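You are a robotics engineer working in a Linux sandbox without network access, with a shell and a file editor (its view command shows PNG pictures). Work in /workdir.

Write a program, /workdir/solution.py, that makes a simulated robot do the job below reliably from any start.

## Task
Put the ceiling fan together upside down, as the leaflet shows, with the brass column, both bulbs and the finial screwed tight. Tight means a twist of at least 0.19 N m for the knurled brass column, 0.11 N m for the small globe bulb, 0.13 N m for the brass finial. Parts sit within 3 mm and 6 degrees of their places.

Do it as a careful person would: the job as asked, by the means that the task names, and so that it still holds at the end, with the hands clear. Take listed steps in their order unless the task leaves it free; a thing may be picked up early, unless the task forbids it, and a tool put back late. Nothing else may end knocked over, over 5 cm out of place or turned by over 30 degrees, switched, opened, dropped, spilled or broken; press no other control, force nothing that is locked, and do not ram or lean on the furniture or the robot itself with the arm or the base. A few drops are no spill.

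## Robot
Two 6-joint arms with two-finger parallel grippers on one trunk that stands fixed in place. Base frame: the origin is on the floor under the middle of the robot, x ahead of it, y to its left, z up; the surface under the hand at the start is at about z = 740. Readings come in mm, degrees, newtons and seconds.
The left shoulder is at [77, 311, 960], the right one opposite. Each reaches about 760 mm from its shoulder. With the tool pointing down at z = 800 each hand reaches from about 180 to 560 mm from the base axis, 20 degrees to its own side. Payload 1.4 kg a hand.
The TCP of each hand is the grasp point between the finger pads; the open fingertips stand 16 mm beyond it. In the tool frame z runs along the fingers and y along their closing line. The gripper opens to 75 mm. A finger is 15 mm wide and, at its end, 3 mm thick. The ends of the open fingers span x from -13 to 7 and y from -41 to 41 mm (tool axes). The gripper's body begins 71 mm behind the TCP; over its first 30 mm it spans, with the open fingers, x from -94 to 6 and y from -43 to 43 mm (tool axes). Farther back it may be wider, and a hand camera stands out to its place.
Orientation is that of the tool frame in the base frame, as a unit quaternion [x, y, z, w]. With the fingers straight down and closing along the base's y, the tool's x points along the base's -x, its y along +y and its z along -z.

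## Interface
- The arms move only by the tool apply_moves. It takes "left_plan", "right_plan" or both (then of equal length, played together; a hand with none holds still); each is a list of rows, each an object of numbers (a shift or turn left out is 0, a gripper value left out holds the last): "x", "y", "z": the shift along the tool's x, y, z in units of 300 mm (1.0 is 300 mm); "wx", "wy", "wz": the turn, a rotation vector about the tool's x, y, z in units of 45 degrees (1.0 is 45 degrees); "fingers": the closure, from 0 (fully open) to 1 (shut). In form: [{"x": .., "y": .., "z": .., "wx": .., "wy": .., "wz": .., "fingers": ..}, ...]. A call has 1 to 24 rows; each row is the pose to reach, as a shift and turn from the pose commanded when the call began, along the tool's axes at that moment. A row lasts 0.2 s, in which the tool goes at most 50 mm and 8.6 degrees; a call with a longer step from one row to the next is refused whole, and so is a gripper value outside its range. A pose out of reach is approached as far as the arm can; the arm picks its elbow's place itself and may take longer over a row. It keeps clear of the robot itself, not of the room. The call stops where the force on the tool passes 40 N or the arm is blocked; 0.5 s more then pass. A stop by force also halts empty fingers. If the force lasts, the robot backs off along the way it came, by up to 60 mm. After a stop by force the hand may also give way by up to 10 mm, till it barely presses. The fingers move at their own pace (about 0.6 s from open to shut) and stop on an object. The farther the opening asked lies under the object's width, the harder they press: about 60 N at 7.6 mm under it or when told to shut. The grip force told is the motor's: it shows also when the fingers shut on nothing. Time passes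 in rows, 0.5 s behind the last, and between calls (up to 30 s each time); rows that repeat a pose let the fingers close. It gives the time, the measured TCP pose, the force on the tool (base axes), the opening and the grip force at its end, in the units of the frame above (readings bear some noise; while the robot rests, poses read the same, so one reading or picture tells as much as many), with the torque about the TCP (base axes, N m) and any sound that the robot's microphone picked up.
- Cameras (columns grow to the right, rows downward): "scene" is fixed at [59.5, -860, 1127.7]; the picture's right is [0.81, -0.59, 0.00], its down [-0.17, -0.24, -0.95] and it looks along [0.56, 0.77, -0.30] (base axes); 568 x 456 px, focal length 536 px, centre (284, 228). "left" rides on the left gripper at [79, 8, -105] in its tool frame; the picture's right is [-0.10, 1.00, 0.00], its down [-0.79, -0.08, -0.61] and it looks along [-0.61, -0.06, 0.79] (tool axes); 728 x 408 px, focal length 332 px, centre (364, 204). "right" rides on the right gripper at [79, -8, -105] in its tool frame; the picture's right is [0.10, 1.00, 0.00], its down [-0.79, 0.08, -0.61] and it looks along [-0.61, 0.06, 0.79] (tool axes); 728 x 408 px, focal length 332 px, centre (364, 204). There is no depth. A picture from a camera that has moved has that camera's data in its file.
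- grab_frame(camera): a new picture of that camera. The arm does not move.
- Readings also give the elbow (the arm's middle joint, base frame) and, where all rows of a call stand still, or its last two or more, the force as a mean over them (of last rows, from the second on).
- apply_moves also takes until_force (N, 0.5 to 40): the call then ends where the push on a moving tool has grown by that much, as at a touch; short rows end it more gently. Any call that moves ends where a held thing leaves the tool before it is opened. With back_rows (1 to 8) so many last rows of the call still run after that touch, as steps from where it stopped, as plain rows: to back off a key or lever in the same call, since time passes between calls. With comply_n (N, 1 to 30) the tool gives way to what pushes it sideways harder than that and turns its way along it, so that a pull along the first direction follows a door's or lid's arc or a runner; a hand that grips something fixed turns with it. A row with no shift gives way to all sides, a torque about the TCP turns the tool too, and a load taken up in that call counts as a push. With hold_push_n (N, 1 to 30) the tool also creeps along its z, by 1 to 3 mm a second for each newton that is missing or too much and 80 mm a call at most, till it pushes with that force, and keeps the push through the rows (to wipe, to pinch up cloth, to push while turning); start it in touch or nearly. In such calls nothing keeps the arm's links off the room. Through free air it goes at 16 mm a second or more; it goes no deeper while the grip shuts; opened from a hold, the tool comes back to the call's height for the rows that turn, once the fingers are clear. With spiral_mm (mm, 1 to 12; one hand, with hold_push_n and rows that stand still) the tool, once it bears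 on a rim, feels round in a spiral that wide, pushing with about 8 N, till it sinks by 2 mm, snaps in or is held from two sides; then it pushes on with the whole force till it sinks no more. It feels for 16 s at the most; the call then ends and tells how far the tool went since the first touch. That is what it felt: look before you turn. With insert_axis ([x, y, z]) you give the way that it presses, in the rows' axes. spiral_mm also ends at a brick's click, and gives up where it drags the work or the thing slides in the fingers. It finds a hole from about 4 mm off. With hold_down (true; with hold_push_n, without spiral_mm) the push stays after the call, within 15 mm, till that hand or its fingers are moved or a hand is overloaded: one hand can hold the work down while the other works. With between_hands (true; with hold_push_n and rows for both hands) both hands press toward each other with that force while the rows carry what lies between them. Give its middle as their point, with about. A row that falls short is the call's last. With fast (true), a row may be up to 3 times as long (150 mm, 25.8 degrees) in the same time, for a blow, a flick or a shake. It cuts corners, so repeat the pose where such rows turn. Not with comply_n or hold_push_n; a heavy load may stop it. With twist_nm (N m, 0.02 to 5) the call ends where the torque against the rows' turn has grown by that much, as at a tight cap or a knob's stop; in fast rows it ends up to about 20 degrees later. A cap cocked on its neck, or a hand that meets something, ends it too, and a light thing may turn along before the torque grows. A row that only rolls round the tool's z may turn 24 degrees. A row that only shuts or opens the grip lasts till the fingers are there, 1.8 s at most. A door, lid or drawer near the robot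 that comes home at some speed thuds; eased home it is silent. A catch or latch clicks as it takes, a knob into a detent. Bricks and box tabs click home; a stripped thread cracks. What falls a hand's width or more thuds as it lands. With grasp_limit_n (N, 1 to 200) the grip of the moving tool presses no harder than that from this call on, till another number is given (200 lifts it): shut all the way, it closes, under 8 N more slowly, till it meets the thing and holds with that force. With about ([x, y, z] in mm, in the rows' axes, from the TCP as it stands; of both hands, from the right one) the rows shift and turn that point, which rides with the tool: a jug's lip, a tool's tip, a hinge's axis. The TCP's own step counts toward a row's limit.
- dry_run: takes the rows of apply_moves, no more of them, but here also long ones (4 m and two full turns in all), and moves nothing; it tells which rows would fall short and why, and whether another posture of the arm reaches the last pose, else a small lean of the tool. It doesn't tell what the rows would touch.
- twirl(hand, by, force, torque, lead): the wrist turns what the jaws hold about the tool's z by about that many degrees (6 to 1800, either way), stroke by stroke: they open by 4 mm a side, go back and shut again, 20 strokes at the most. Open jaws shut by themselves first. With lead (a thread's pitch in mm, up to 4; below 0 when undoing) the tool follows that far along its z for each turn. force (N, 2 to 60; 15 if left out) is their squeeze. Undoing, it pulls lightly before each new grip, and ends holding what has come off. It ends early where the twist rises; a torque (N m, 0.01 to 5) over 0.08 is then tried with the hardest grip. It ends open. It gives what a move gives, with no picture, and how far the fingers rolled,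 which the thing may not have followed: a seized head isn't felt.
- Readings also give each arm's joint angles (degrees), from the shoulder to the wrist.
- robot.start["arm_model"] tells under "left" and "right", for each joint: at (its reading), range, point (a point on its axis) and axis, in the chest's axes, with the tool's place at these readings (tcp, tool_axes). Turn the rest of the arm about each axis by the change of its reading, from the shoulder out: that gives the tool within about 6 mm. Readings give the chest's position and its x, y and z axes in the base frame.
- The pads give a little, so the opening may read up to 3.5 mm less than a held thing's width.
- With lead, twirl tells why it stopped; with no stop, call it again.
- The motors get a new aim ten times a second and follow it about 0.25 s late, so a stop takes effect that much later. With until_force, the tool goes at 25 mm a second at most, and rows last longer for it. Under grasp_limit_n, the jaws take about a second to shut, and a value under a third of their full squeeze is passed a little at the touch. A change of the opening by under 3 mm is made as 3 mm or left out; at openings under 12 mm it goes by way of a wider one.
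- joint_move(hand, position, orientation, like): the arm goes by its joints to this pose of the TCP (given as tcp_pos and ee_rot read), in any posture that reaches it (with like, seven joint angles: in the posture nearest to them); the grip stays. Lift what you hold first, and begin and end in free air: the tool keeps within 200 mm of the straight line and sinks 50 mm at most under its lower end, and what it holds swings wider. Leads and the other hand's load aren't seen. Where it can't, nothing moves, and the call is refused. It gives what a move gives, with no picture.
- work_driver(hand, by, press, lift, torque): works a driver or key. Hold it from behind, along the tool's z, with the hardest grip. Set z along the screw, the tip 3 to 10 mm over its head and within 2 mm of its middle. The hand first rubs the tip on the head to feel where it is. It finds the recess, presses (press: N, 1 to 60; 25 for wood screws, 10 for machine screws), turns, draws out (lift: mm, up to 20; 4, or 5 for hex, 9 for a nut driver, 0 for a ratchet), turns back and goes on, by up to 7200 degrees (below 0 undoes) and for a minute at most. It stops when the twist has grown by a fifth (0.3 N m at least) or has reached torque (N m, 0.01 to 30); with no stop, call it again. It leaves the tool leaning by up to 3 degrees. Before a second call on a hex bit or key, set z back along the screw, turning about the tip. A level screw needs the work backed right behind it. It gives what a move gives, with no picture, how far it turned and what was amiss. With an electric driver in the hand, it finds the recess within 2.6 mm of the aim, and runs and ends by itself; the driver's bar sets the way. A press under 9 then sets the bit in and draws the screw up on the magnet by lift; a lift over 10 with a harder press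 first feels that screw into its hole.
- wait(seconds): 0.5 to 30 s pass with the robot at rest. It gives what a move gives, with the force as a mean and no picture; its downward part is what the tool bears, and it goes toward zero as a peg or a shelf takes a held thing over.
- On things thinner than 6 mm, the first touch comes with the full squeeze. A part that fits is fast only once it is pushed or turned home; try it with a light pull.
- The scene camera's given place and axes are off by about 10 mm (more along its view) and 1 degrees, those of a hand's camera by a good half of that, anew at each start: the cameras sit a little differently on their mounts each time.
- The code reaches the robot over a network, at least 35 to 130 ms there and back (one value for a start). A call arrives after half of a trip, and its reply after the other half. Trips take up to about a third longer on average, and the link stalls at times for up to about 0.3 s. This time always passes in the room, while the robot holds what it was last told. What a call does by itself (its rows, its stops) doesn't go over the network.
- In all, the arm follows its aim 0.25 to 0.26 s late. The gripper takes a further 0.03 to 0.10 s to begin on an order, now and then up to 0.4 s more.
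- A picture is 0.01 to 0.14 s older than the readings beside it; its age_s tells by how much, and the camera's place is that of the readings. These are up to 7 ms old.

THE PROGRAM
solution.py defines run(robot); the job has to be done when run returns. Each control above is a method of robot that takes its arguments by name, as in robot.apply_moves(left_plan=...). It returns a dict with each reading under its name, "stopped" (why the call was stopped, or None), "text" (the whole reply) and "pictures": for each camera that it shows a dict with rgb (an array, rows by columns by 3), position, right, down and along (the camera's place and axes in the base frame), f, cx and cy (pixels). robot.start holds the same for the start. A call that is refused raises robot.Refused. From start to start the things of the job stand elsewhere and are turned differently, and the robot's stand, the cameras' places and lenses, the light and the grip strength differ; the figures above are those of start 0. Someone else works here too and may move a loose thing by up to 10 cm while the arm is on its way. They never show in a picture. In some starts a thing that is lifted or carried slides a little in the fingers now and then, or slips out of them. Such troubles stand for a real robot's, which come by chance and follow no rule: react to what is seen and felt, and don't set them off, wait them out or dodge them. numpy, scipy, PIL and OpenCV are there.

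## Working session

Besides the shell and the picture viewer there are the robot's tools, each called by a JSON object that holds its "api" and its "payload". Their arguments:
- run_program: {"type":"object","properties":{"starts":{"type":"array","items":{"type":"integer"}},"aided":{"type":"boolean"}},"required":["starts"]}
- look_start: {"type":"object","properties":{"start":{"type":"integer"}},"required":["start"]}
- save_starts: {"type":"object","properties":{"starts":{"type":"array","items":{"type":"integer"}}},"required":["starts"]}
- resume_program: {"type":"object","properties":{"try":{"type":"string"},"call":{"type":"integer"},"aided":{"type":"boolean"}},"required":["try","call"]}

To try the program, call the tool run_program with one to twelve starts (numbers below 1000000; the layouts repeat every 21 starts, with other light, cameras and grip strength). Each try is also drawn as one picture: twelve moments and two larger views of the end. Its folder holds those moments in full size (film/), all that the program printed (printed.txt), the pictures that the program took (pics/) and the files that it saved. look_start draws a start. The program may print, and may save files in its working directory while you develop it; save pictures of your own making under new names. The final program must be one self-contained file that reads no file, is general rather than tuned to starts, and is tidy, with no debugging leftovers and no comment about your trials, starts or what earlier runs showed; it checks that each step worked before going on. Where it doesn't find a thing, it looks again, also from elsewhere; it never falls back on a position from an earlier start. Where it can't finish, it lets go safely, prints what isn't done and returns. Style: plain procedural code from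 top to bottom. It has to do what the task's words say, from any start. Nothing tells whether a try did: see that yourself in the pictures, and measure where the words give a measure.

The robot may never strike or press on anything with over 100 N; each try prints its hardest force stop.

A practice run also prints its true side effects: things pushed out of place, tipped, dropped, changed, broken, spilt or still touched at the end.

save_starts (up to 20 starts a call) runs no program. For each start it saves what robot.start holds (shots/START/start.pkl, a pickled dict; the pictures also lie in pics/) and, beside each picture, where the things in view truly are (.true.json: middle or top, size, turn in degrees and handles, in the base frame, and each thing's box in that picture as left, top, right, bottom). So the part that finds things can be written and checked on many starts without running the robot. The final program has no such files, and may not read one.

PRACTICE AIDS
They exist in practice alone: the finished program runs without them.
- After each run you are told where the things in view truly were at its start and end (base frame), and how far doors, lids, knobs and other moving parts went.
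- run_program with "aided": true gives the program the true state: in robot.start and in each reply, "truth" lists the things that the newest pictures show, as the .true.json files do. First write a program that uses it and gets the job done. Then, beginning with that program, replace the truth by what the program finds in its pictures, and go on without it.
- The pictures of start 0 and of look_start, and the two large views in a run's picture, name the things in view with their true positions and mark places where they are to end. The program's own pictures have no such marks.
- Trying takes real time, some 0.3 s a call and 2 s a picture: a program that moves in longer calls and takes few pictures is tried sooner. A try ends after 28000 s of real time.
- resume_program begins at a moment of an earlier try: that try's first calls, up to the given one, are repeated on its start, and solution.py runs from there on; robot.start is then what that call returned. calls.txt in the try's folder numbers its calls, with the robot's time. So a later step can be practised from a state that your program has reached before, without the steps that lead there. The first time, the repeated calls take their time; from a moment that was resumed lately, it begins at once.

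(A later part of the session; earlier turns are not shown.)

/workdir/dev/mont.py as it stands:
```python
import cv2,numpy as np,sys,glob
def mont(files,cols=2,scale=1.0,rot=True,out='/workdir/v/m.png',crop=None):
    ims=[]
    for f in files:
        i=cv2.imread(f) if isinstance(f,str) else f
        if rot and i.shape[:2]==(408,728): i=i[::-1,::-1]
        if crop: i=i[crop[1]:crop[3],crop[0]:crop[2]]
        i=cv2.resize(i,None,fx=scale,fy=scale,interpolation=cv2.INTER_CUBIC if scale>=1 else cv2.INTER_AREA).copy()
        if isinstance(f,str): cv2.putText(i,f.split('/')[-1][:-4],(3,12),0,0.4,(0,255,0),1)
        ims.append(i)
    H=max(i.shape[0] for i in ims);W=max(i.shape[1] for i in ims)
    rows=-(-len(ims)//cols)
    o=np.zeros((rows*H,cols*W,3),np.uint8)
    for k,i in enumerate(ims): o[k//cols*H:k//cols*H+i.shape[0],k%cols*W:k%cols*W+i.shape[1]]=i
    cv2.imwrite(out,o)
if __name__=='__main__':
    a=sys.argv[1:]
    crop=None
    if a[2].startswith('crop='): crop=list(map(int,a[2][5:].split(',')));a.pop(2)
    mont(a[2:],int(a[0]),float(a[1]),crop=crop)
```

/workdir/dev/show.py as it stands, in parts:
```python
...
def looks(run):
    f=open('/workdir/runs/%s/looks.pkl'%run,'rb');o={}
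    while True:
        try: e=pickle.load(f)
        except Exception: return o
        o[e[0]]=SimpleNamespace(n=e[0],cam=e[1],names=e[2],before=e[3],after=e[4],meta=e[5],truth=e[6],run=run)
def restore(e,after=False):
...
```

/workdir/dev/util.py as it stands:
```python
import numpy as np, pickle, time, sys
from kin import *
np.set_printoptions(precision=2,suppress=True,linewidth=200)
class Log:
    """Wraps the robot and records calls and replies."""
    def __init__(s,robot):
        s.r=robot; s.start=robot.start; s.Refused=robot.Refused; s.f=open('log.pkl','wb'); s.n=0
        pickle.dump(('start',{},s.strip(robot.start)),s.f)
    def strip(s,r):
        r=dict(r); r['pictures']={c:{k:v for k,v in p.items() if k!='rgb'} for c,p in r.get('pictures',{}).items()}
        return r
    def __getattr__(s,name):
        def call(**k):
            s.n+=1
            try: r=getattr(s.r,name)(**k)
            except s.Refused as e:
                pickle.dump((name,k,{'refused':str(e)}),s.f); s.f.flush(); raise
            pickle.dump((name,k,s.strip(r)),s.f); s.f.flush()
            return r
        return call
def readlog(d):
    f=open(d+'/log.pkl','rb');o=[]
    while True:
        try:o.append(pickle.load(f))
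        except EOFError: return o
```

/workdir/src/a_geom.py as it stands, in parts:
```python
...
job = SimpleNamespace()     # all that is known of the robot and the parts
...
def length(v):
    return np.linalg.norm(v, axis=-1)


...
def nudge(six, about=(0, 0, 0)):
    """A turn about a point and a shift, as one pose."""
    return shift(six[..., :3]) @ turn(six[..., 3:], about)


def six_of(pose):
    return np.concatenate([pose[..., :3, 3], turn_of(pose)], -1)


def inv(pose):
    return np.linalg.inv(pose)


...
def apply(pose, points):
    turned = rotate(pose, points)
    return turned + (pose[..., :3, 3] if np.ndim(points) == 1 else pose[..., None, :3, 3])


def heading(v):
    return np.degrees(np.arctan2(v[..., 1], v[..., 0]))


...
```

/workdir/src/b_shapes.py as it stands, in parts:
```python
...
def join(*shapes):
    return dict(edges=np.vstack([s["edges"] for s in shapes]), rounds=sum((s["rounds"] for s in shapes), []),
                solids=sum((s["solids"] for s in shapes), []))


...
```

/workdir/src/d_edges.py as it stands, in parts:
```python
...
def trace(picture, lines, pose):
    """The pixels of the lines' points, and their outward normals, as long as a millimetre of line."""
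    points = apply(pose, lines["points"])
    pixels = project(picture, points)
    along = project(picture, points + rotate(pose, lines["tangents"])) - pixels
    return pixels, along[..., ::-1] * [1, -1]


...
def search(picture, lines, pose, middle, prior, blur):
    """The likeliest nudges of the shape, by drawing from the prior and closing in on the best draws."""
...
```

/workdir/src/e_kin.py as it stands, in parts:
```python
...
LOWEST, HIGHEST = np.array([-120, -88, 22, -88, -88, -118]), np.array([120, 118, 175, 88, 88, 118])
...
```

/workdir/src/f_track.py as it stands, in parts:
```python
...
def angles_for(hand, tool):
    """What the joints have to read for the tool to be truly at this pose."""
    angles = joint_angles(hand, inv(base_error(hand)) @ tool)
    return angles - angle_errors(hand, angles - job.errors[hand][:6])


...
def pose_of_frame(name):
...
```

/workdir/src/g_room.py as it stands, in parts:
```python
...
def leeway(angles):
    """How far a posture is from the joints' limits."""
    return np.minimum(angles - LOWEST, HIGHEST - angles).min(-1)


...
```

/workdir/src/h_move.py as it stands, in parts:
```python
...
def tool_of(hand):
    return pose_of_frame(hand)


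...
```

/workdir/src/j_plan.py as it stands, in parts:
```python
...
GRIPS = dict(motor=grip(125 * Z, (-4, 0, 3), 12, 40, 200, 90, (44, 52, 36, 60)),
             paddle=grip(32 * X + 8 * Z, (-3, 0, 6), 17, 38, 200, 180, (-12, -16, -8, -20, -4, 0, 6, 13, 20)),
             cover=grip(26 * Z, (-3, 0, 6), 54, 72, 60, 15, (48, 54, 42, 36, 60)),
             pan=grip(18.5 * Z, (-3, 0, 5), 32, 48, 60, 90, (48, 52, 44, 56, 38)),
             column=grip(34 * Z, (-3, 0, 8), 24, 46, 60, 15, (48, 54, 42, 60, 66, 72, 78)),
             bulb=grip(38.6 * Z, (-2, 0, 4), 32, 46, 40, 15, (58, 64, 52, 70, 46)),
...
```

View /workdir/v/m.png

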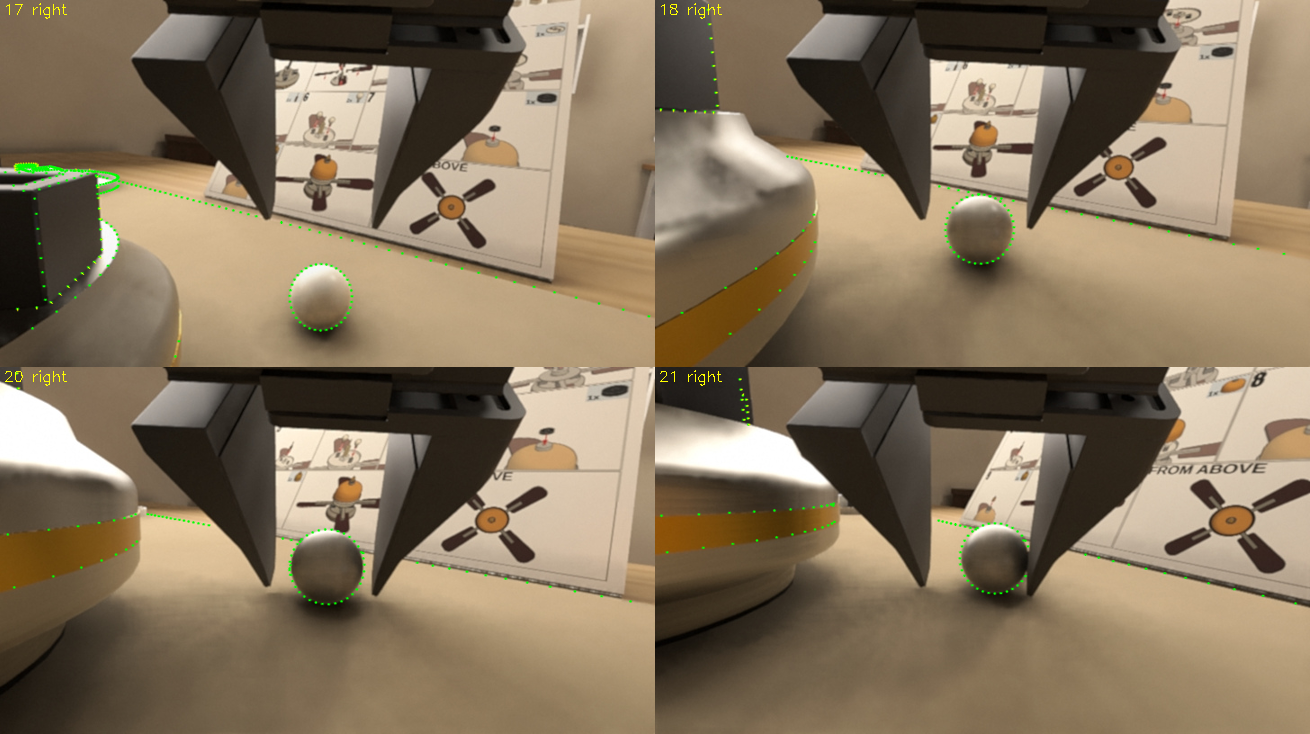

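```bash
cd /workdir/dev; cat > c1.py <<'EOF'
from show import *
L=looks('021_start143');g=nudge(np.array([0,-1,43,-165,8,-47.]))
for n in range(16,22):
    e=L[n];restore(e,True);h='right';T=tool_of(h);B=pose_of_frame('bulb 1');goal=B@g
    print(n,job.angles[h].round(1),'goal',angles_for(h,goal).round(1),'lee',leeway(angles_for(h,goal)).round(1),'globe in tool',apply(inv(T)@B,38.6*Z).round(1),'goal',apply(inv(g),38.6*Z).round(1),'head',heading(B[:3,2]).round(),apply(B,38.6*Z).round(1),[t['centre'] for t in e.truth if 'bulb' in t['name']], 'rot',six_of(inv(T)@goal)[3:].round())
print(LOWEST,HIGHEST)
for n,k,r in readlog('/workdir/runs/021_start143'):
    if isinstance(r,dict) and 90<r.get('t',0)<108 and n!='grab_frame': print(n,r['t'],len(k.get('right_plan',[])),r['right_opening'],r['right_contact_force'],r['stopped'],[(t['centre'],t['yaw']) for t in r.get('truth',[]) if 'bulb' in t['name']])
EOF
python c1.py; cat ../src/e_kin.py | sed -n 1,50p; sed -n 1,200p ../src/g_room.py
```

```text
16 [-11.1  -4.   98.7  79.1  -2.4  -7.1] goal [20.4 75.6 40.4 24.8 -4.6 -0.1] lee 18.4 globe in tool [-320.9  290.8  313. ] goal [-2.4 -0.3  3.8] head -145.0 [669.6 -63.7 765. ] [[459.0, -225.0, 761.0], [667.0, -55.0, 761.0]] rot [-12. -32. -23.]
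17 [20.3 64.7 49.3 26.6 -4.3 -0.1] goal [20.1 75.8 39.9 25.2 -5.3 -1.1] lee 17.9 globe in tool [24.8 -1.1 55.2] goal [-2.4 -0.3  3.8] head -144.0 [669.2 -64.3 765. ] [[459.0, -225.0, 761.0], [667.0, -55.0, 761.0]] rot [-1.  0. -1.]
18 [20.1 71.5 44.4 25.3 -4.8 -1. ] goal [20.9 75.4 40.7 24.4 -0.7  3.9] lee 18.7 globe in tool [ 4.  -1.2 21.4] goal [-2.4 -0.3  3.8] head -150.0 [669.3 -64.6 764.9] [[459.0, -225.0, 761.0], [667.0, -55.0, 761.0]] rot [ 4. -0.  4.]
19 [20.8 75.4 40.4 25.4 -0.5  4. ] goal [19.4 76.5 38.5 26.3 -9.3 -5.4] lee 16.5 globe in tool [-2.5  3.4  5.9] goal [-2.4 -0.3  3.8] head -139.0 [669.5 -64.  764.8] [[459.0, -225.0, 761.0], [667.0, -55.0, 761.0]] rot [-8. -0. -8.]
20 [19.5 77.  37.3 26.8 -9.  -5.3] goal [ 16.9  88.2  13.8  43.7 -22.6 -22. ] lee -8.2 globe in tool [-0.5 -1.8  3.8] goal [-2.4 -0.3  3.8] head -120.0 [669.9 -63.9 764.7] [[459.0, -225.0, 761.0], [667.0, -55.0, 761.0]] rot [-13.   0. -13.]
21 [ 17.   85.8  18.4  42.5 -22.2 -22. ] goal [ 16.   87.8  14.1  46.7 -27.2 -29.4] lee -7.9 globe in tool [-8.8 -6.9  8.2] goal [-2.4 -0.3  3.8] head -113.0 [671.  -63.2 764.6] [[459.0, -225.0, 761.0], [667.0, -55.0, 761.0]] rot [-5. -1. -6.]
[-120  -88   22  -88  -88 -118] [120 118 175  88  88 118]
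apply_moves 90.2 20 45.9 [-1.4, -0.6, -1.3] None [([459.0, -225.0, 761.0], 158.0), ([667.0, -55.0, 761.0], 2.0)]
apply_moves 93.5 7 45.9 [-0.1, 0.4, 0.4] None [([459.0, -225.0, 761.0], 158.0), ([667.0, -55.0, 761.0], 2.0)]
apply_moves 95.7 7 45.9 [-0.3, -1.0, 0.2] None [([459.0, -225.0, 761.0], 158.0), ([667.0, -55.0, 761.0], 2.0)]
apply_moves 98.6 10 45.9 [-0.3, 0.8, 0.2] None [([459.0, -225.0, 761.0], 158.0), ([667.0, -55.0, 761.0], 2.0)]
apply_moves 103.3 18 45.9 [0.9, 1.2, 0.8] None [([459.0, -225.0, 761.0], 158.0), ([667.0, -55.0, 761.0], 2.0)]
apply_moves 105.6 1 0.0 [-0.5, -0.2, 0.3] None [([459.0, -225.0, 761.0], 158.0), ([736.0, -33.0, 761.0], -154.0)]
apply_moves 106.6 1 11.9 [-0.8, -0.9, 0.7] None [([459.0, -225.0, 761.0], 158.0), ([743.0, -40.0, 761.0], -66.0)]


# ---------------------------------------------------------------- the arms' joints
# Both arms are alike. Each link has an offset and an axis; the fifth angle counts from straight ahead.

HANDS = ("left", "right")
SHOULDERS = dict(left=np.array([60.0, 300, 960]), right=np.array([60.0, -300, 960]))
LINKS = [(0 * X, Z), (20 * X, Y), (264 * Z, Y), (245 * Z - 60 * X, Y), (74.2 * Z, X), (0 * X, Z)]
TOOL = np.array([44, 0, 166.1])
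LOWEST, HIGHEST = np.array([-120, -88, 22, -88, -88, -118]), np.array([120, 118, 175, 88, 88, 118])


def link_poses(hand, angles):
    """The poses of the six links and the tool."""
    poses = [shift(SHOULDERS[hand])]
    for k, (offset, axis) in enumerate(LINKS):
        poses.append(poses[-1] @ shift(offset) @ spin(axis, angles[..., k]))
    return np.stack(poses[1:] + [poses[-1] @ shift(TOOL)], -3)


def joint_angles(hand, tool):
    """The angles that give this pose of the tool; out of reach, the elbow comes out straight."""
    wrist = apply(tool, -TOOL) - SHOULDERS[hand]
    swing = heading(wrist)
    axes = spin(Z, -swing) @ tool
    lean = np.arctan2(axes[..., 0, 2], axes[..., 2, 2])
    out = length(wrist[..., :2]) - 20 - 74.2 * np.sin(lean)
    up = wrist[..., 2] - 74.2 * np.cos(lean)
    upper, fore = 264, np.hypot(60, 245)
    elbow = np.arccos(np.clip((out ** 2 + up ** 2 - upper ** 2 - fore ** 2) / (2 * upper * fore), -1, 1))
    shoulder = np.arctan2(out, up) - np.arctan2(fore * np.sin(elbow), upper + fore * np.cos(elbow))
    elbow = elbow + np.arctan2(60, 245)
    angles = [np.radians(swing), shoulder, elbow, lean - shoulder - elbow,
              -np.arcsin(np.clip(axes[..., 1, 2], -1, 1)), np.arctan2(axes[..., 1, 0], axes[..., 1, 1])]
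    return wrap(np.degrees(np.stack(angles, -1)))


def joint_axes(poses):
    return np.stack([rotate(poses[..., k, :, :], axis) for k, (_, axis) in enumerate(LINKS)], -2)


def joint_torques(poses, point, force, moment=0 * Z):
    """What a force (N) at a point and a moment (N m) come to at each joint."""
    levers = (np.asarray(point)[..., None, :] - poses[..., :6, :3, 3]) / 1000
    return (joint_axes(poses) * (np.cross(levers, force) + moment)).sum(-1)


# ---------------------------------------------------------------- room to move
# Scenes are lists of (shape, pose) that an arm has to keep clear of.

PEDESTAL = bulk(block(-200, 160, 500, 600, 870))
FELT_BODY = bulk(block(-245, 245, 520, -30, 0))
TABLE_BODY = bulk(block(-400, 600, 900, -40, TABLE - FELT))
WALL = bulk(block(-600, 600, 100, -9, 95))


def other_hand(hand):
    return HANDS[hand == "left"]


def ground():
    return [(FELT_BODY, pose_of_frame("board")), (TABLE_BODY, pose_of_frame("board"))]


def body_of(name, pose=None):
    return SHAPES[kind_of(name)], pose_of_frame(name) if pose is None else pose


@lru_cache(maxsize=None)
def berth_shape(radius):
    """The room round an elbow and its forearm that the robot does not let the other arm enter."""
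    return bulk(moved(lathe([(radius / 2, -radius), (radius, -radius / 2), (radius, 160)]), spin(Y, -14)))


def arm_scene(hand, angles):
    """An arm in a posture, with its load."""
    links = true_links(hand, angles)
    return [(shape, links[link] @ pose) for shape, link, pose in bodies_of(hand)] + [(berth_shape(78 + job.berth), links[2])]


def scene_of(without=(), arm=None):
    """The standing parts, what may lie beyond the board's sides and back, and an arm."""
    scene = [body_of(name) for name in parts() if name not in without and job.frames[name][0] not in HANDS]
    walls = pose_of_frame("board") @ np.array([shift(795 * Y), shift(-795 * Y), shift(420 * X) @ spin(Z, 90)])
    return scene + [(PEDESTAL, np.eye(4))] + [(WALL, pose) for pose in walls] + (arm_scene(arm, job.angles[arm]) if arm else [])


def skin_of(shape):
    if "skin" not in shape:
        shape["skin"] = skin(shape, 30 if any(shape is link for link in ARM_SHAPES.values()) else 9)
    return shape["skin"]


def gaps(points, scene, reach):
    """For each row of points, its least distance to the scene, up to reach."""
    least = np.full(len(points), float(reach))
    rows, points = np.repeat(np.arange(len(points)), points.shape[1]), points.reshape(-1, 3)
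    order = np.argsort(points[:, 2])
    rows, points = rows[order], points[order]
    for shape, pose in scene:
        corners = apply(pose, np.vstack(shape["solids"]))
        low, high = corners.min(0) - reach, corners.max(0) + reach
        below = points[:np.searchsorted(points[:, 2], high[2])]
        near = np.flatnonzero(((below > low) & (below < high)).all(1))
        local = apply(inv(pose), points[near])
        for planes, middle, radius in hulls(shape) if len(near) else []:
            close = np.flatnonzero(length(local - middle) < radius + reach)
            np.minimum.at(least, rows[near[close]], (local[close] @ planes[:, :3].T + planes[:, 3]).max(1))
    return least


def points_of(bodies, links):
    return np.concatenate([apply(links[:, link] @ pose, skin_of(shape)) for shape, link, pose in bodies], 1)


def clearance(hand, angles, scene, reach=30):
    """The room that the arm and its load have in each of these postures."""
    points = points_of(bodies_of(hand)[1:], true_links(hand, np.reshape(angles, (-1, 6))))
    return gaps(points.astype(np.float32), scene + ground(), reach).reshape(np.shape(angles)[:-1])


def comfort(hand, stages, scene, close, opening):
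    """How well the empty hand can pass through stages of poses, from 0 (not at all) to 1.

    The fingertips have to keep well off the scene, but may come near the close bodies and brush the ground.
    """
    angles = angles_for(hand, np.asarray(stages))
    ease = ((leeway(angles).min(0) - 1) / 12).clip(0, 1)
    least = np.ones(len(ease))
    for postures in angles:
        able = np.flatnonzero(ease * least)
        if len(able):
            links = true_links(hand, postures[able])
            points = points_of(bodies_of(hand, opening)[1:5], links).astype(np.float32)
            tips = length(points[0] - links[0, 6, :3, 3]) < opening / 2 + 18
            rooms = [(gaps(points[:, tips], close, 3) - 0.3) / 2, (gaps(points[:, tips], ground(), 3) + 1) / 3,
                     (gaps(points[:, tips], scene, 8) - 1) / 7, (gaps(points[:, ~tips], scene + close + ground(), 12) - 2) / 10]
            least[able] = np.minimum(least[able], np.clip(rooms, 0, 1).prod(0))
    return ease * least


def leeway(angles):
    """How far a posture is from the joints' limits."""
    return np.minimum(angles - LOWEST, HIGHEST - angles).min(-1)


def between(a, b, step):
    """Postures from a to b, without a, at most step degrees apart."""
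    count = int(np.abs(b - a).max() / step) + 1
    return a + (b - a) * np.arange(1, count + 1)[:, None] / count


def straight(a, b, step=4.0):
    """Poses on the straight way from a to b, without a."""
    way, swing = b[:3, 3] - a[:3, 3], turn_of(b @ inv(a))
    count = int(max(length(way), 2 * length(swing)) / step) + 1
    part = np.arange(1, count + 1)[:, None] / count
    return shift(way * part) @ turn(swing * part, a[:3, 3]) @ a


def route(hand, goal):
    """A path of postures to the goal that keeps clear of everything, by a lazily checked road map."""
    scene, ends = scene_of(arm=other_hand(hand)), np.array([job.angles[hand], goal])
    room = clearance(hand, ends, scene)
    tools = true_links(hand, ends)[:, 6]
    lifted = angles_for(hand, shift(np.outer([25, 50, 90, 150], Z))[:, None] @ tools)
    lifted = np.vstack([*lifted, *(ends - np.outer([6, 15, 30], np.eye(6)[1])[:, None])])
    steps = np.vstack([far * toward(np.arange(0, 360, 45)) + up * Z for far in (35, 75) for up in (0, 10, 100)])
    aside = np.vstack(angles_for(hand, shift(steps)[:, None] @ tools))
    dice = np.random.default_rng(0)
    around = ends[0] + dice.random((160, 1)) * (ends[1] - ends[0]) + dice.normal(size=(160, 6)) * 18 - [0, 18, 0, 0, 0, 0]
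    nodes, checked = ends, {}
    for more, wanted in ((ends[:0], 20), (lifted, 20), (around[:40], 20), (aside, 20), (around[40:], 20), (ends[:0], 6)):
        more = more[leeway(more) > -5].clip(LOWEST, HIGHEST)
        nodes = np.vstack([nodes, more[clearance(hand, more, scene) > 15] if len(more) else more])
        costs = 10 + length((nodes[:, None] - nodes) * [1.5, 1.5, 1.2, 0.7, 0.7, 0.5])
        for _ in range(2 * len(nodes)):
            for a, b in [pair for pair, least in checked.items() if least < wanted]:
                costs[a, b] = costs[b, a] = np.inf
            before = dijkstra(costs, indices=1, return_predecessors=True)[1]
            if before[0] < 0:
                break
            stops = [0]
            while stops[-1] != 1:
                stops.append(before[stops[-1]])
            for pair in zip(stops, stops[1:]):
                if pair not in checked:
                    path = between(*nodes[list(pair)], 2.5)
                    away = length(true_links(hand, path)[:, None, 6, :3, 3] - tools[:, :3, 3])
                    rooms = clearance(hand, path, scene, reach=20)
                    checked[pair] = np.where(rooms < (room - 2 + 0.15 * away).min(1), rooms, 20).min()
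                if checked[pair] < wanted:
                    break
            else:
                return nodes[stops[1:]]
    raise Failed("no free way for the %s arm" % hand)
```

```bash
cd /workdir/dev; for r in 126 139; do echo == $r; awk '/> put_in shade/{c++} c>=1 && !/^ *[0-9.]+ +#/' ../runs/021_start$r/trace.txt | sed '/put_in washer/q' | grep -v 'settle' | sed 's/  */ /g' | cut -c1-135 | head -60; done
```

```text
== 126
1366.4 > put_in shade
1366.4 = best_fitting_grasp 0.97 right [757 -416 852 0 120 0]
1366.4 > take right shade [-7 0 103 0 120 0]
1380.1 = close_on F[0.5 -0.2 -0.1] M[0.05 -0.1 0] o37.1 g61 [87.3 0.5 55.8 0 -119.5 0.4] motor[486 -13 835] y6 t0 shade[763 -429 801] y
1393.9 > enter right shade [480 -3 887 0 0 35]
1397.9 = look_twice [1.2 0.6 49.5 1.3 -2 0] F[-0.6 -0.3 -2] M[0.01 0.01 -0.01] o37.1 g60
1401.2 = look_twice [-0.7 -1.6 43 0.4 -1 0] F[-0.2 -0.1 -1.3] M[0.01 0 -0.01] o37.1 g60
1406.7 = line_up [-0.6 -0.7 44.1 0.6 -1.2 0] F[0.5 0.3 -2.1] M[-0.04 0.01 0.01] o37.1 g60
1408.9 = sink [0.7 0.4 30.1 -0.3 0.1 0] F[0.8 1 -2.4] M[-0.02 0 0.04] o37.1 g60
1408.9 = look_twice [0.8 0.4 30.6 -0.4 0.2 0] F[0.8 1 -2.4] M[-0.02 0 0.04] o37.1 g60
1411.7 = look_twice [1.7 1.4 29.3 1.1 -1.3 0] F[-6.7 -3.8 5.5] M[-0.02 0.05 0.03] o37.1 g60
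1418.3 = look_twice [0.2 0.5 5.1 -0.8 1.8 0] F[-4.7 -1.9 4.1] M[-0.05 0.14 0.05] o37.1 g59
1421.4 = look_twice [0.1 0.4 5.2 -0.8 1.9 0] F[-2.2 -0.2 1.1] M[0 0.07 0] o37.1 g60
1424.2 = look_twice [-0.8 0.5 5.1 -0.5 1.3 0] F[0.8 0 1.8] M[0.04 0.18 -0.03] o37.1 g60
1426.8 = look_twice [-0.2 0 5.2 -1 1.9 0] F[1.9 1 4.8] M[0.12 0.19 0.04] o37.1 g60
1429.8 = look_twice [0 0.3 4.8 -0.8 1.7 0] F[1.9 1.3 6.3] M[0.04 0.21 0.04] o37.1 g60
1432.9 = look_twice [-0.7 0.6 5.3 -1 1.9 0] F[2.9 2 5.7] M[0.05 0.14 0.06] o37.1 g59
1435.8 = look_twice [-0.9 0.3 5 -1.1 1.8 0] F[2.2 1.7 5.3] M[0.12 0.16 0.05] o37.1 g59
1438.8 = look_twice [-0.2 0.2 4.3 -1.2 2.1 0] F[-1.3 -0.5 7] M[0.11 0.09 0.06] o37.1 g60
1442.0 = look_twice [-0.4 0.2 4.1 -1.3 1.9 0] F[-0.2 0.6 6] M[0.08 0.1 0.11] o37.1 g60
1445.3 = look_twice [-0.3 0.2 4.1 -1 2.1 0] F[-1.8 -1.2 8.2] M[0.1 0.06 0.07] o36.9 g58
1448.5 = look_twice [-0.6 0.6 4.1 -0.6 2.4 0] F[-0.8 -1 6.2] M[0.18 0.07 0.08] o36.9 g59
1448.5 FAILED in lower : the shade won't go down
1448.5 > clear_hands 
1453.7 > lay_down right shade [765 -415 750 0 0 0]
1479.3 > put_in shade
1479.3 = best_fitting_grasp 0.97 right [755 -415 852 0 119 0]
1479.3 > take right shade [-7 0 103 0 120 0]
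1498.4 = close_on F[-1 0 0.1] M[0.04 -0.05 0.01] o36.9 g60 [87.7 0 58.2 -0.5 -119.6 0.3] motor[486 -13 835] y6 t0 shade[763 -429 801] y
1512.8 > enter right shade [480 -3 887 0 0 35]
1516.9 = look_twice [1.3 -0.2 48.6 1.3 -1.8 0] F[0 -0.6 -2.2] M[-0.01 -0.01 -0.02] o36.9 g60
1520.1 = look_twice [-0.1 -1.2 45.8 0.5 -1 0] F[-0.1 0.6 -1.3] M[-0.03 0.05 -0.04] o36.7 g60
1527.8 = line_up [-1.2 -0.8 45.3 0.5 -0.7 0] F[0.4 0.3 -0.9] M[0.01 0 0.02] o36.7 g60
1530.0 = sink [0.3 0.3 29.2 -0.6 0.8 0] F[-0.8 0.1 -2.6] M[0.03 -0.04 0] o36.7 g60
1530.0 = look_twice [0.3 0.2 29.5 -0.6 0.9 0] F[-0.8 0.1 -2.6] M[0.03 -0.04 0] o36.7 g60
1535.2 = look_twice [0.4 0.7 0.1 0.1 -0.2 0] F[-3.9 -2.7 3.8] M[-0.13 -0.22 -0.02] o36.7 g60
1535.2 = lower [0.4 0.7 0.1 0.1 -0.2 0] F[-3.9 -2.7 3.8] M[-0.13 -0.22 -0.02] o36.7 g60
1540.0 = make_sure [0.1 0.3 0.1 0.1 -0.5 0] shade[486 -12 939] y-62 t0
1540.0 = let_go [0.1 0.3 0.1 0.1 -0.5 0] F[0.5 0.5 0.7] M[0 -0.02 -0.02] o49.8 g0 motor[486 -13 835] y6 t0 shade[486 -12 939] y-62 t0
1540.0 CHECKPOINT fit_washer call 932 cpu 196 real 8146
1540.0 > put_in washer
== 139
1267.9 > put_in shade
1267.9 = best_fitting_grasp 0.97 right [749 -379 852 0 120 0]
1267.9 > take right shade [-7 0 103 0 120 0]
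1285.3 = close_on F[1.1 0.1 0.4] M[-0.02 -0.13 0.04] o36.2 g56 [88.2 0.2 55.1 0.6 -119.2 -0.2] motor[482 4 835] y7 t0 shade[765 -377 80
1297.9 > enter right shade [473 3 887 0 0 35]
1302.2 = look_twice [0 -0.5 47.2 1.2 -1.8 0] F[0.3 0.3 -1.8] M[-0.01 0.06 0.01] o36.2 g56
1305.7 = look_twice [-1.3 -1.4 42.2 0.4 -0.7 0] F[-0.6 -0.4 -1.9] M[-0.01 0 -0.02] o36.2 g56
1311.2 = line_up [-1 -0.2 43.7 0.7 -0.9 0] F[0.2 -0.2 -2.2] M[-0.01 -0.01 0.03] o36.2 g56
1313.3 = sink [0.4 0.5 29.6 -0.2 0.4 0] F[0 0.2 -1.2] M[0.03 -0.01 -0.05] o36.2 g56
1313.3 = look_twice [0.3 0.6 29.5 -0.3 0.5 0] F[0 0.2 -1.2] M[0.03 -0.01 -0.05] o36.2 g56
1316.4 = look_twice [0.5 0.6 28.2 1.2 -1.4 0] F[-4.7 -3.3 5.5] M[-0.05 0.06 0.04] o36.2 g56
1323.1 = look_twice [-0.1 0.6 3.8 -1.5 1.7 0] F[-3.4 -2.4 3.9] M[-0.13 0.07 -0.02] o36.5 g56
1326.1 = look_twice [-0.6 -0.2 4.6 -0.6 0.8 0] F[-1.4 -0.3 2.6] M[-0.27 0.17 0] o36.2 g56
1328.4 = look_twice [-0.2 0.2 3.8 -0.8 1.1 0] F[-1.4 -0.4 4.6] M[-0.24 0.16 -0.04] o36.2 g56
1330.9 = look_twice [-0.8 0 4.6 -1.2 1.1 0] F[1.9 1.8 6.3] M[-0.21 0.15 0.01] o36.2 g56
1333.4 = look_twice [-0.9 0.1 4.1 -0.8 1.1 0] F[1.3 1.9 6.4] M[-0.31 0.15 0] o36.2 g56
1336.1 = look_twice [-0.5 0.5 3.7 -1.1 1.3 0] F[-0.2 -0.1 7.2] M[-0.11 0.18 -0.06] o36.2 g56
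1338.9 = look_twice [-0.3 0.5 3.6 -1.2 1.3 0] F[-0.3 0.4 6.8] M[-0.01 0.14 -0.06] o36.2 g56
1341.9 = look_twice [-0.4 0.4 3.6 -1.5 1.8 0] F[-0.1 0.8 7] M[-0.14 0.13 -0.03] o36.2 g56
1345.0 = look_twice [-0.9 0.2 3.9 -1.2 0.9 0] F[1.1 1.2 6.7] M[-0.29 0.1 -0.04] o36.2 g56
1347.9 = look_twice [-0.4 0.3 3.7 -1.6 1.7 0] F[-0.8 0.2 6.6] M[-0.22 0.13 0] o36.2 g56
1351.0 = look_twice [-0.4 0.4 4.1 -1.7 1.9 0] F[0 0.4 6.6] M[-0.1 0.1 -0.01] o36.2 g56
1351.0 FAILED in lower : the shade won't go down
1351.0 > clear_hands 
1356.0 > lay_down right shade [574 -454 749 0 0 -17]
1381.8 > put_in shade
1381.8 = best_fitting_grasp 0.98 right [567 -453 852 16 119 -9]
1381.8 > take right shade [-7 2 103 16 119 -9]
1396.9 = close_on F[-0.2 0 -0.4] M[-0.1 -0.05 -0.02] o36.5 g56 [87.3 0.4 56.6 -13.1 -119.1 7.9] motor[482 4 835] y7 t0 shade[584 -453 8
1409.6 > enter right shade [473 2 887 0 0 45]
1413.9 = look_twice [1.9 0.5 49.4 0.8 -1.2 0] F[0.3 0.2 -1.7] M[-0.01 0.06 -0.03] o36.5 g56
1417.0 = look_twice [-0.8 -1.5 41.6 0.1 -0.4 0] F[-0.7 0.3 -1.9] M[-0.01 -0.02 0.01] o36.5 g56
1426.9 = line_up [-0.9 -0.1 43 0.4 -0.6 0] F[-0.2 0.2 -0.9] M[-0.02 -0.03 0.02] o36.5 g56
1429.1 = sink [-0.1 0.7 30.4 -0.5 0.6 0] F[0.3 -1.1 -1.8] M[-0.01 0.02 -0.05] o36.5 g56
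1429.1 = look_twice [-0.2 0.7 30.5 -0.3 0.3 0] F[0.3 -1.1 -1.8] M[-0.01 0.02 -0.05] o36.5 g56
1434.2 = look_twice [0.3 0.6 -1.2 0.1 -0.2 0] F[-0.4 0.2 0] M[-0.1 0.05 -0.07] o36.5 g56
1434.2 = lower [0.3 0.6 -1.2 0.1 -0.2 0] F[-0.4 0.2 0] M[-0.1 0.05 -0.07] o36.5 g56
1439.1 = make_sure [0.2 0.4 -1 0 -0.2 0] shade[482 4 939] y106 t0
1439.1 = let_go [0.2 0.4 -1 0 -0.2 0] F[0.8 0.2 0.4] M[-0.03 -0.01 -0.03] o50.5 g0 motor[482 4 835] y7 t0 shade[482 4 939] y106 t0
1439.1 CHECKPOINT fit_washer call 870 cpu 187 real 7520
1439.1 > put_in washer
```

```bash
cd /workdir/dev; cat b3.py; cat tw.py | head -30; cat calls.py | head -30
```

```text
import re,sys,glob
part=sys.argv[1]
for f in sorted(glob.glob('/workdir/runs/%s_start*/trace.txt'%sys.argv[2])):
    on=False;out=[]
    for l in open(f):
        if re.search(r'> enter \w+ %s'%part,l): on=True;out.append('\n  '+l.split()[3][0].upper())
        elif re.search('let_go|FAILED',l):
            if on: out.append('FAIL' if 'FAILED' in l else 'ok')
            on=False
        elif on:
            m=re.search(r'= (sink|rub|look_twice) \[(\S+) (\S+) (\S+) (\S+) (\S+) \S+\] F\[(\S+) (\S+) (\S+)\]',l)
            if m and float(m[4])<float(sys.argv[3]): out.append('%s%s(%.0f/%.0f)'%(m[1][0],m[4],(float(m[7])**2+float(m[8])**2)**.5,float(m[9])))
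    print(f.split('/')[3],' '.join(out))
import sys,re
run=sys.argv[1];names=sys.argv[2].split(',') if len(sys.argv)>2 else None
cur=None;line=''
for l in open('/workdir/runs/%s/trace.txt'%run):
    m=re.match(r'\s*([\d.]+)\s+> screw_tight (.*)',l)
    if m: cur=m.group(2).strip();show=not names or cur in names
    if m and show: print('--',run,cur,'t',m.group(1))
    if re.search(r'> (put_in|clear_hands)',l): cur=None
    if not cur or not show: continue
    if 'best_turning' in l: print('  ',l.split('=')[1].strip())
    elif '= roll ' in l: line='roll'
    elif 'close_on' in l and '=' in l:
        mm=re.search(r'o([\d.]+) g(\d+).*motor\[.*?\] y(-?\d+)',l);line='grip o%s g%s motor %s:'%mm.groups() if mm else 'grip?'
    elif 'twist_of' in l:
        mm=re.search(r'twist_of (\S+) yaw (\S+)',l);line+=' %.2f@%.0f'%(float(mm.group(1)),float(mm.group(2)))
    elif 'make_sure' in l:
        mm=re.search(r'make_sure \[(\S+) (\S+) (\S+)',l);tr=re.findall(r'\[\S+ \S+ (\d+)\] y(-?\d+)',l)
        print('   %s %s -> h%s true %s'%(l.split()[0],line,mm.group(3),' '.join('%s/%s'%t for t in tr)));line=''
    elif re.search('FAILED|SOUND|STOPPED',l): print(l.strip()[:150])
import sys,pickle,numpy as np
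run,t0,t1=sys.argv[1],float(sys.argv[2]),float(sys.argv[3])
f=open('/workdir/runs/%s/log.pkl'%run,'rb');i=-1
F=lambda v,d=1:'['+' '.join('%g'%round(float(x),d) for x in v)+']'
while True:
    try: n,k,r=pickle.load(f)
    except Exception: break
    i+=1
    if 't' in r and t0<=r['t']<=t1 and 'left_tcp_pos' in r:
        h='left' if 'left_plan' in k or k.get('hand')=='left' else 'right'
        p=k.get(h+'_plan',[])
        print(i,'%.1f'%r['t'],n,h,len(p),p[0].get('fingers','') if p else '',k.get('grasp_limit_n',''),'tcp',F(r[h+'_tcp_pos']),'o',r[h+'_opening'],'g',r[h+'_grasp_force'],'F',F(r[h+'_contact_force']),'M',F(r[h+'_torque'],2),r.get('stopped') or '')
```

```bash
cd /workdir/dev; sed -n 1,59p ../src/c_parts.py | grep -n "pan" -A4; cat > c2.py <<'EOF'
import re,sys,glob
for f in sorted(glob.glob('/workdir/runs/0[12][891]_start*/trace.txt')):
    on=False;out=[]
    for l in open(f):
        if re.search(r'> enter \w+ shade',l): on=True;out.append('\n  '+l.split()[3][0].upper()+l.split()[-1])
        elif re.search('let_go|FAILED',l):
            if on: out.append('FAIL' if 'FAILED' in l else 'ok')
            on=False
        elif on:
            m=re.search(r'= (look_twice) \[(\S+) (\S+) (\S+) (\S+) (\S+) \S+\] F\[(\S+) (\S+) (\S+)\]',l)
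            if m and float(m[4])<35 and len(out)<9: out.append('%s<%s %s>'%(m[4],m[5],m[6]))
    if out: print(f.split('/')[3][-6:],' '.join(out).replace('\n','|'))
EOF
python c2.py
```

```text
33:def pan_shape():
34-    lamp = join(cylinder(10.2, 3, LAMP_TOP, tone=-1), circle(7.4, LAMP_TOP))
35-    return join(bulk(cylinder(83.3, 0, 3)), circle(83.3, 11.2, (1, 0), (0, 1), step=5), circle(83.3, 0, (1, 0), step=5),
36-                block(-16, 16, 16, 3, 25.9), outline(rectangle(-6.1, 6.1, 6.1, 25.9)),
37-                moved(lamp, shift(LAMP_AT * Y)), moved(lamp, shift(-LAMP_AT * Y)))
--
58:    board=board_shape(), motor=motor_shape(), paddle=paddle_shape(), pan=pan_shape(), bulb=bulb_shape(),
59-    cover=join(lathe([(67.9, 0), (67.9, 2.8), (28.4, 10.8)], step=4), circle(67.9, 2.8, step=5),
art101 |  R33] 30.6<-0.2 0.7> -1.6<0.1 0> ok
art104 |  R45] 29.4<-0.3 0.3> 28.8<1.2 -1.8> 28.5<1.3 -2> 27.7<1.4 -2> 3.4<-1.5 2.2> FAIL |  R55] 28.5<-0.6 0.7> ok
tart84 |  R36] 29.9<-0.2 0.2> 28.5<1.2 -1.7> 11.8<-0.5 0.5> -0.1<-0.1 -0.5> ok
tart85 |  R53] 30.1<0 0.5> 29.6<1.4 -1.6> 29.3<1.4 -1.6> 0.4<-0.3 0.5> ok
tart88 |  R54] 28.5<-0.5 1> -2.6<0.1 0.2> ok
tart90 |  R35] 29.6<-0.5 0> -0.7<0.1 -0.3> ok
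tart93 |  R46] 29.3<-0.2 0.8> -1.8<-0.1 0.1> ok
art100 |  R35] 30.6<0.4 0.8> 0.1<0 -0.1> ok
art102 |  R45] 30.4<0 0.3> 28.6<1.4 -1.9> 28.4<1.4 -1.9> 27.9<1.4 -2> 2.8<-1.7 2.7> FAIL |  R45] 28.8<-0.1 0.4> ok
art103 |  R54] 31<-0.4 0.5> 29.4<1.6 -2.4> 28.7<1.6 -2.4> 4.7<-1.6 2.1> 4.8<-1.8 2> FAIL |  R54] 29.7<-0.6 0.5> FAIL |  R54] ok
art109 |  R48] 30.1<0.2 0.1> 29.6<1.3 -1.9> 29.2<1.4 -2> 28.7<1.4 -1.9> 4.1<-1.2 2.6> FAIL |  R48] 29.8<-0.2 0.4> ok
art115 |  R35] 30.1<-0.5 0.3> -1.4<0 -0.2> ok
art119 |  R50] 30.4<-0.2 1> -2<0.2 -0.3> ok
tart86 |  R54] 30.2<-0.4 0.9> -1.3<0.1 -0.1> ok
tart87 |  R53] 29.6<-0.3 0.3> 27.6<1.3 -1.3> -1.2<0.1 0> ok
tart91 |  R55] 30.4<0 0.4> -1.5<0 0.1> ok
tart92 |  R55] 30.6<-0.5 0.1> -0.6<0.3 -0.3> ok
tart95 |  R48] 28.4<-0.3 0.7> 28.1<1.2 -1.5> 27.8<1.3 -1.5> 27.5<1.4 -1.7> -1.5<-0.1 0.2> ok
tart99 |  R34] 30.7<-0.1 0.6> 30<1.4 -1.7> 29.6<1.5 -1.8> -0.6<0 -0.4> ok
art126 |  R35] 30.6<-0.4 0.2> 29.3<1.1 -1.3> 5.1<-0.8 1.8> 5.2<-0.8 1.9> 5.1<-0.5 1.3> 5.2<-1 1.9> 4.8<-0.8 1.7> 5.3<-1 1.9> FAIL |  R35] ok
art127 |  R54] 30.8<-0.4 0.8> 27.2<1.5 -1.9> -1<0 0.2> ok
art129 |  R45] 30<-0.5 0.5> 27.9<1.1 -1.6> 3.8<-1 1> 3.8<-0.9 0.8> 4<-0.8 0.8> 4<-1.6 1> 3.6<-1 1.1> 3.7<-1.1 0.9> FAIL |  R45] ok
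art130 |  R46] 29.3<-0.2 0.7> -1.2<0.1 0> ok
art131 |  R34] 29.2<-0.1 0.4> 28.9<1.3 -1.5> 4.3<-2.1 2.3> 4.2<-2.2 2.4> 4.3<-2.3 2.3> 4.4<-2.4 2> 4.1<-2.7 2.1> 4.1<-2.6 2.2> FAIL |  R34] ok
art132 |  R34] 31.1<-0.6 0.6> -1.4<-0.1 -0.1> ok
art135 |  R53] 30.3<-0.4 0.6> -0.4<0 -0.1> ok
art138 |  R35] 32.4<0.2 0.4> -0.6<0.2 -0.2> ok
art139 |  R35] 29.5<-0.3 0.5> 28.2<1.2 -1.4> 3.8<-1.5 1.7> 4.6<-0.6 0.8> 3.8<-0.8 1.1> 4.6<-1.2 1.1> 4.1<-0.8 1.1> 3.7<-1.1 1.3> FAIL |  R45] ok
art141 |  R54] 29.3<-0.3 0.6> -0.6<-0.1 0.2> ok
art146 |  R56] 30<-0.4 0.3> -0.2<0 0.1> ok
```

```bash
cd /workdir/dev; for p in paddle cover pan washer; do echo == $p; python b3.py $p 021 $([ $p = cover ] && echo 68 || ([ $p = pan ] && echo 35 || echo 18)) | tr '\n' ' ' | sed 's/021_start/\n/g; s/  */ /g' | awk 'length($0)>0' | grep -E '(l[-0-9.]+\([^)]*\) ){3}|FAIL' | cut -c1-400; done; cat > c3.py <<'EOF'
from lib import *
import re,glob,collections
R=collections.defaultdict(list)
for f in sorted(glob.glob('/workdir/runs/0[12][891]_start*/trace.txt')):
    run=f.split('/')[3];t0=None;n=0
    for l in open(f):
        m=re.search(r'> take (\w+) (\w+).* \[(.*)\]',l)
        if m: kind=m[2];g=nudge(np.array(m[3].split(),float));t0=l.split()[0];n=0
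        elif t0 and re.match(r' *[\d.]+ +#',l): n+=1
        elif t0 and '= close_on' in l:
            hold=nudge(np.array(re.search(r'g\d+ \[(.*?)\]',l)[1].split(),float));p=GRIPS[kind].point
            R[kind].append((n,*(apply(hold,p)-apply(inv(g),p)),length(six_of(hold@g)[3:])));t0=None
        elif t0 and 'FAILED' in l: print(run,t0,kind,n,l.split(':',1)[1].strip()[:60]);t0=None
for k,v in R.items():
    v=np.array(v);d=length(v[:,1:4]);print(k,len(v),'looks',np.bincount(v[:,0].astype(int)),'miss pct',np.percentile(d,[50,90,97,100]).round(1),'rot',np.percentile(v[:,4],[50,90,100]).round(1))
EOF
python c3.py
```

```text
== paddle
131 R s12.7(0/-2) l12.9(0/-2) l0.9(0/1) ok R s13.4(1/-0) l13.3(1/-0) l1(0/3) ok L s16.8(0/-1) s16.6(1/-0) l16.9(1/-0) s16.5(1/-1) s16.4(1/-1) l16.1(1/-1) l0.2(1/2) ok L s15(0/-1) l14.8(0/-1) FAIL L s14.6(1/-1) l14.1(1/-1) l0(1/3) ok 
== cover
== pan
== washer
018_start101 1347.1 finial 1 the finial lies otherwise than it seemed
018_start101 1359.2 finial 1 the finial lies otherwise than it seemed
018_start101 1406.1 finial 1 the finial lies otherwise than it seemed
018_start101 1424.1 finial 1 the finial lies otherwise than it seemed
018_start101 1439.9 finial 1 the finial lies otherwise than it seemed
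018_start104 1349.8 finial 1 the finial is not where it was
018_start104 1365.3 finial 1 the finial lies otherwise than it seemed
018_start104 1375.7 finial 1 the finial lies otherwise than it seemed
018_start104 1388.9 finial 1 the finial lies otherwise than it seemed
018_start104 1401.5 finial 1 the finial lies otherwise than it seemed
018_start104 1415.5 finial 1 the finial is not where it was
018_start104 1440.7 finial 1 the finial is not where it was
018_start104 1469.1 finial 1 the finial is not where it was
018_start104 1483.2 finial 1 the finial lies otherwise than it seemed
018_start84 72.8 bulb 1 the bulb 1 lies otherwise than it seemed
018_start84 92.0 bulb 1 the bulb 1 lies otherwise than it seemed
018_start84 1280.4 bulb 1 the bulb 2 lies otherwise than it seemed
018_start85 239.8 bulb 1 the bulb 2 lies otherwise than it seemed
018_start85 291.6 bulb 1 the bulb 2 lies otherwise than it seemed
018_start85 1565.4 washer 1 the washer is not where it was
018_start88 83.8 bulb 1 the bulb 2 lies otherwise than it seemed
018_start88 573.3 paddle 1 the paddle 4 lies otherwise than it seemed
018_start88 587.9 paddle 5 the fingers did not get the paddle 4
018_start88 611.4 paddle 4 the fingers did not get the paddle 4
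018_start88 633.6 paddle 3 the fingers did not get the paddle 4
018_start89 70.0 bulb 1 the bulb 1 lies otherwise than it seemed
018_start89 634.2 paddle 5 the fingers did not get the paddle 4
018_start89 658.7 paddle 5 the fingers did not get the paddle 4
018_start89 679.7 paddle 5 the fingers did not get the paddle 4
018_start89 699.8 paddle 5 the fingers did not get the paddle 4
018_start89 720.1 paddle 5 the fingers did not get the paddle 4
018_start90 73.5 bulb 1 the bulb 1 lies otherwise than it seemed
018_start90 90.5 bulb 1 the bulb 2 lies otherwise than it seemed
018_start94 75.8 bulb 1 the bulb 1 lies otherwise than it seemed
018_start94 92.7 bulb 1 the bulb 1 lies otherwise than it seemed
018_start94 105.1 bulb 1 the bulb 1 lies otherwise than it seemed
018_start94 115.6 bulb 1 the bulb 1 lies otherwise than it seemed
018_start94 126.9 bulb 1 the bulb 1 lies otherwise than it seemed
018_start97 506.9 bulb 2 the bulb 2 is not where it was
018_start97 530.5 bulb 2 the bulb 2 is not where it was
018_start97 546.4 bulb 2 the bulb 2 is not where it was
018_start97 562.4 bulb 2 the bulb 2 is not where it was
018_start97 578.4 bulb 2 the bulb 2 is not where it was
018_start98 227.7 bulb 1 the bulb 1 lies otherwise than it seemed
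018_start98 250.9 bulb 1 the bulb 1 lies otherwise than it seemed
018_start98 264.4 bulb 1 the bulb 1 lies otherwise than it seemed
018_start98 278.3 bulb 5 the fingers did not get the bulb 1
018_start98 308.2 bulb 1 the bulb 1 lies otherwise than it seemed
018_start98 645.3 paddle 4 the fingers did not get the paddle 4
019_start100 74.2 bulb 5 the bulb 1 is not where it was
019_start100 103.2 bulb 3 the bulb 1 is not where it was
019_start100 124.2 bulb 1 the bulb 1 is not where it was
019_start102 412.1 bulb 4 the bulb 1 is not where it was
019_start102 1068.9 bulb 1 the bulb 1 lies otherwise than it seemed
019_start102 1360.5 shade 1 the shade lies otherwise than it seemed
019_start109 1461.5 finial 1 the finial lies otherwise than it seemed
019_start115 397.7 bulb 1 the bulb 2 lies otherwise than it seemed
019_start119 226.4 bulb 1 the bulb 1 lies otherwise than it seemed
019_start87 311.9 cover 3 the cover is not where it was
019_start92 514.0 paddle 5 the fingers did not get the paddle 4
019_start95 1308.6 washer 1 the washer lies otherwise than it seemed
021_start129 599.1 cover 1 the cover lies otherwise than it seemed
021_start143 76.4 bulb 5 the fingers did not get the bulb 1
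021_start143 651.5 bulb 1 the bulb 1 lies otherwise than it seemed
021_start146 1409.5 finial 1 the finial lies otherwise than it seemed
column 64 looks [ 0  0  0 49 12  3] miss pct [1.2 2.  2.3 4.8] rot [ 0.8  2.9 15.4]
bulb 119 looks [ 0  0  0 82 17 20] miss pct [1.3 2.8 4.3 5.9] rot [0.5 0.9 2.2]
finial 54 looks [ 0  0  0 42  5  7] miss pct [1.3 2.5 5.4 6.4] rot [0.4 0.9 5.5]
paddle 143 looks [  0   0   0 105  25  13] miss pct [1.2 2.2 3.  9.8] rot [0.4 0.8 1.7]
cover 55 looks [ 0  0  0 32 10 13] miss pct [1.3 3.2 4.4 5.7] rot [0.8 2.5 9.3]
pan 35 looks [ 0  0  0 25  5  5] miss pct [1.2 1.9 2.6 2.8] rot [0.3 0.6 0.8]
shade 39 looks [ 0  0  0 24  5 10] miss pct [1.1 2.2 2.3 2.5] rot [0.7 2.5 6. ]
washer 53 looks [ 0  0  0 45  4  4] miss pct [1.4 2.1 2.3 2.4] rot [0.5 0.7 0.9]
```

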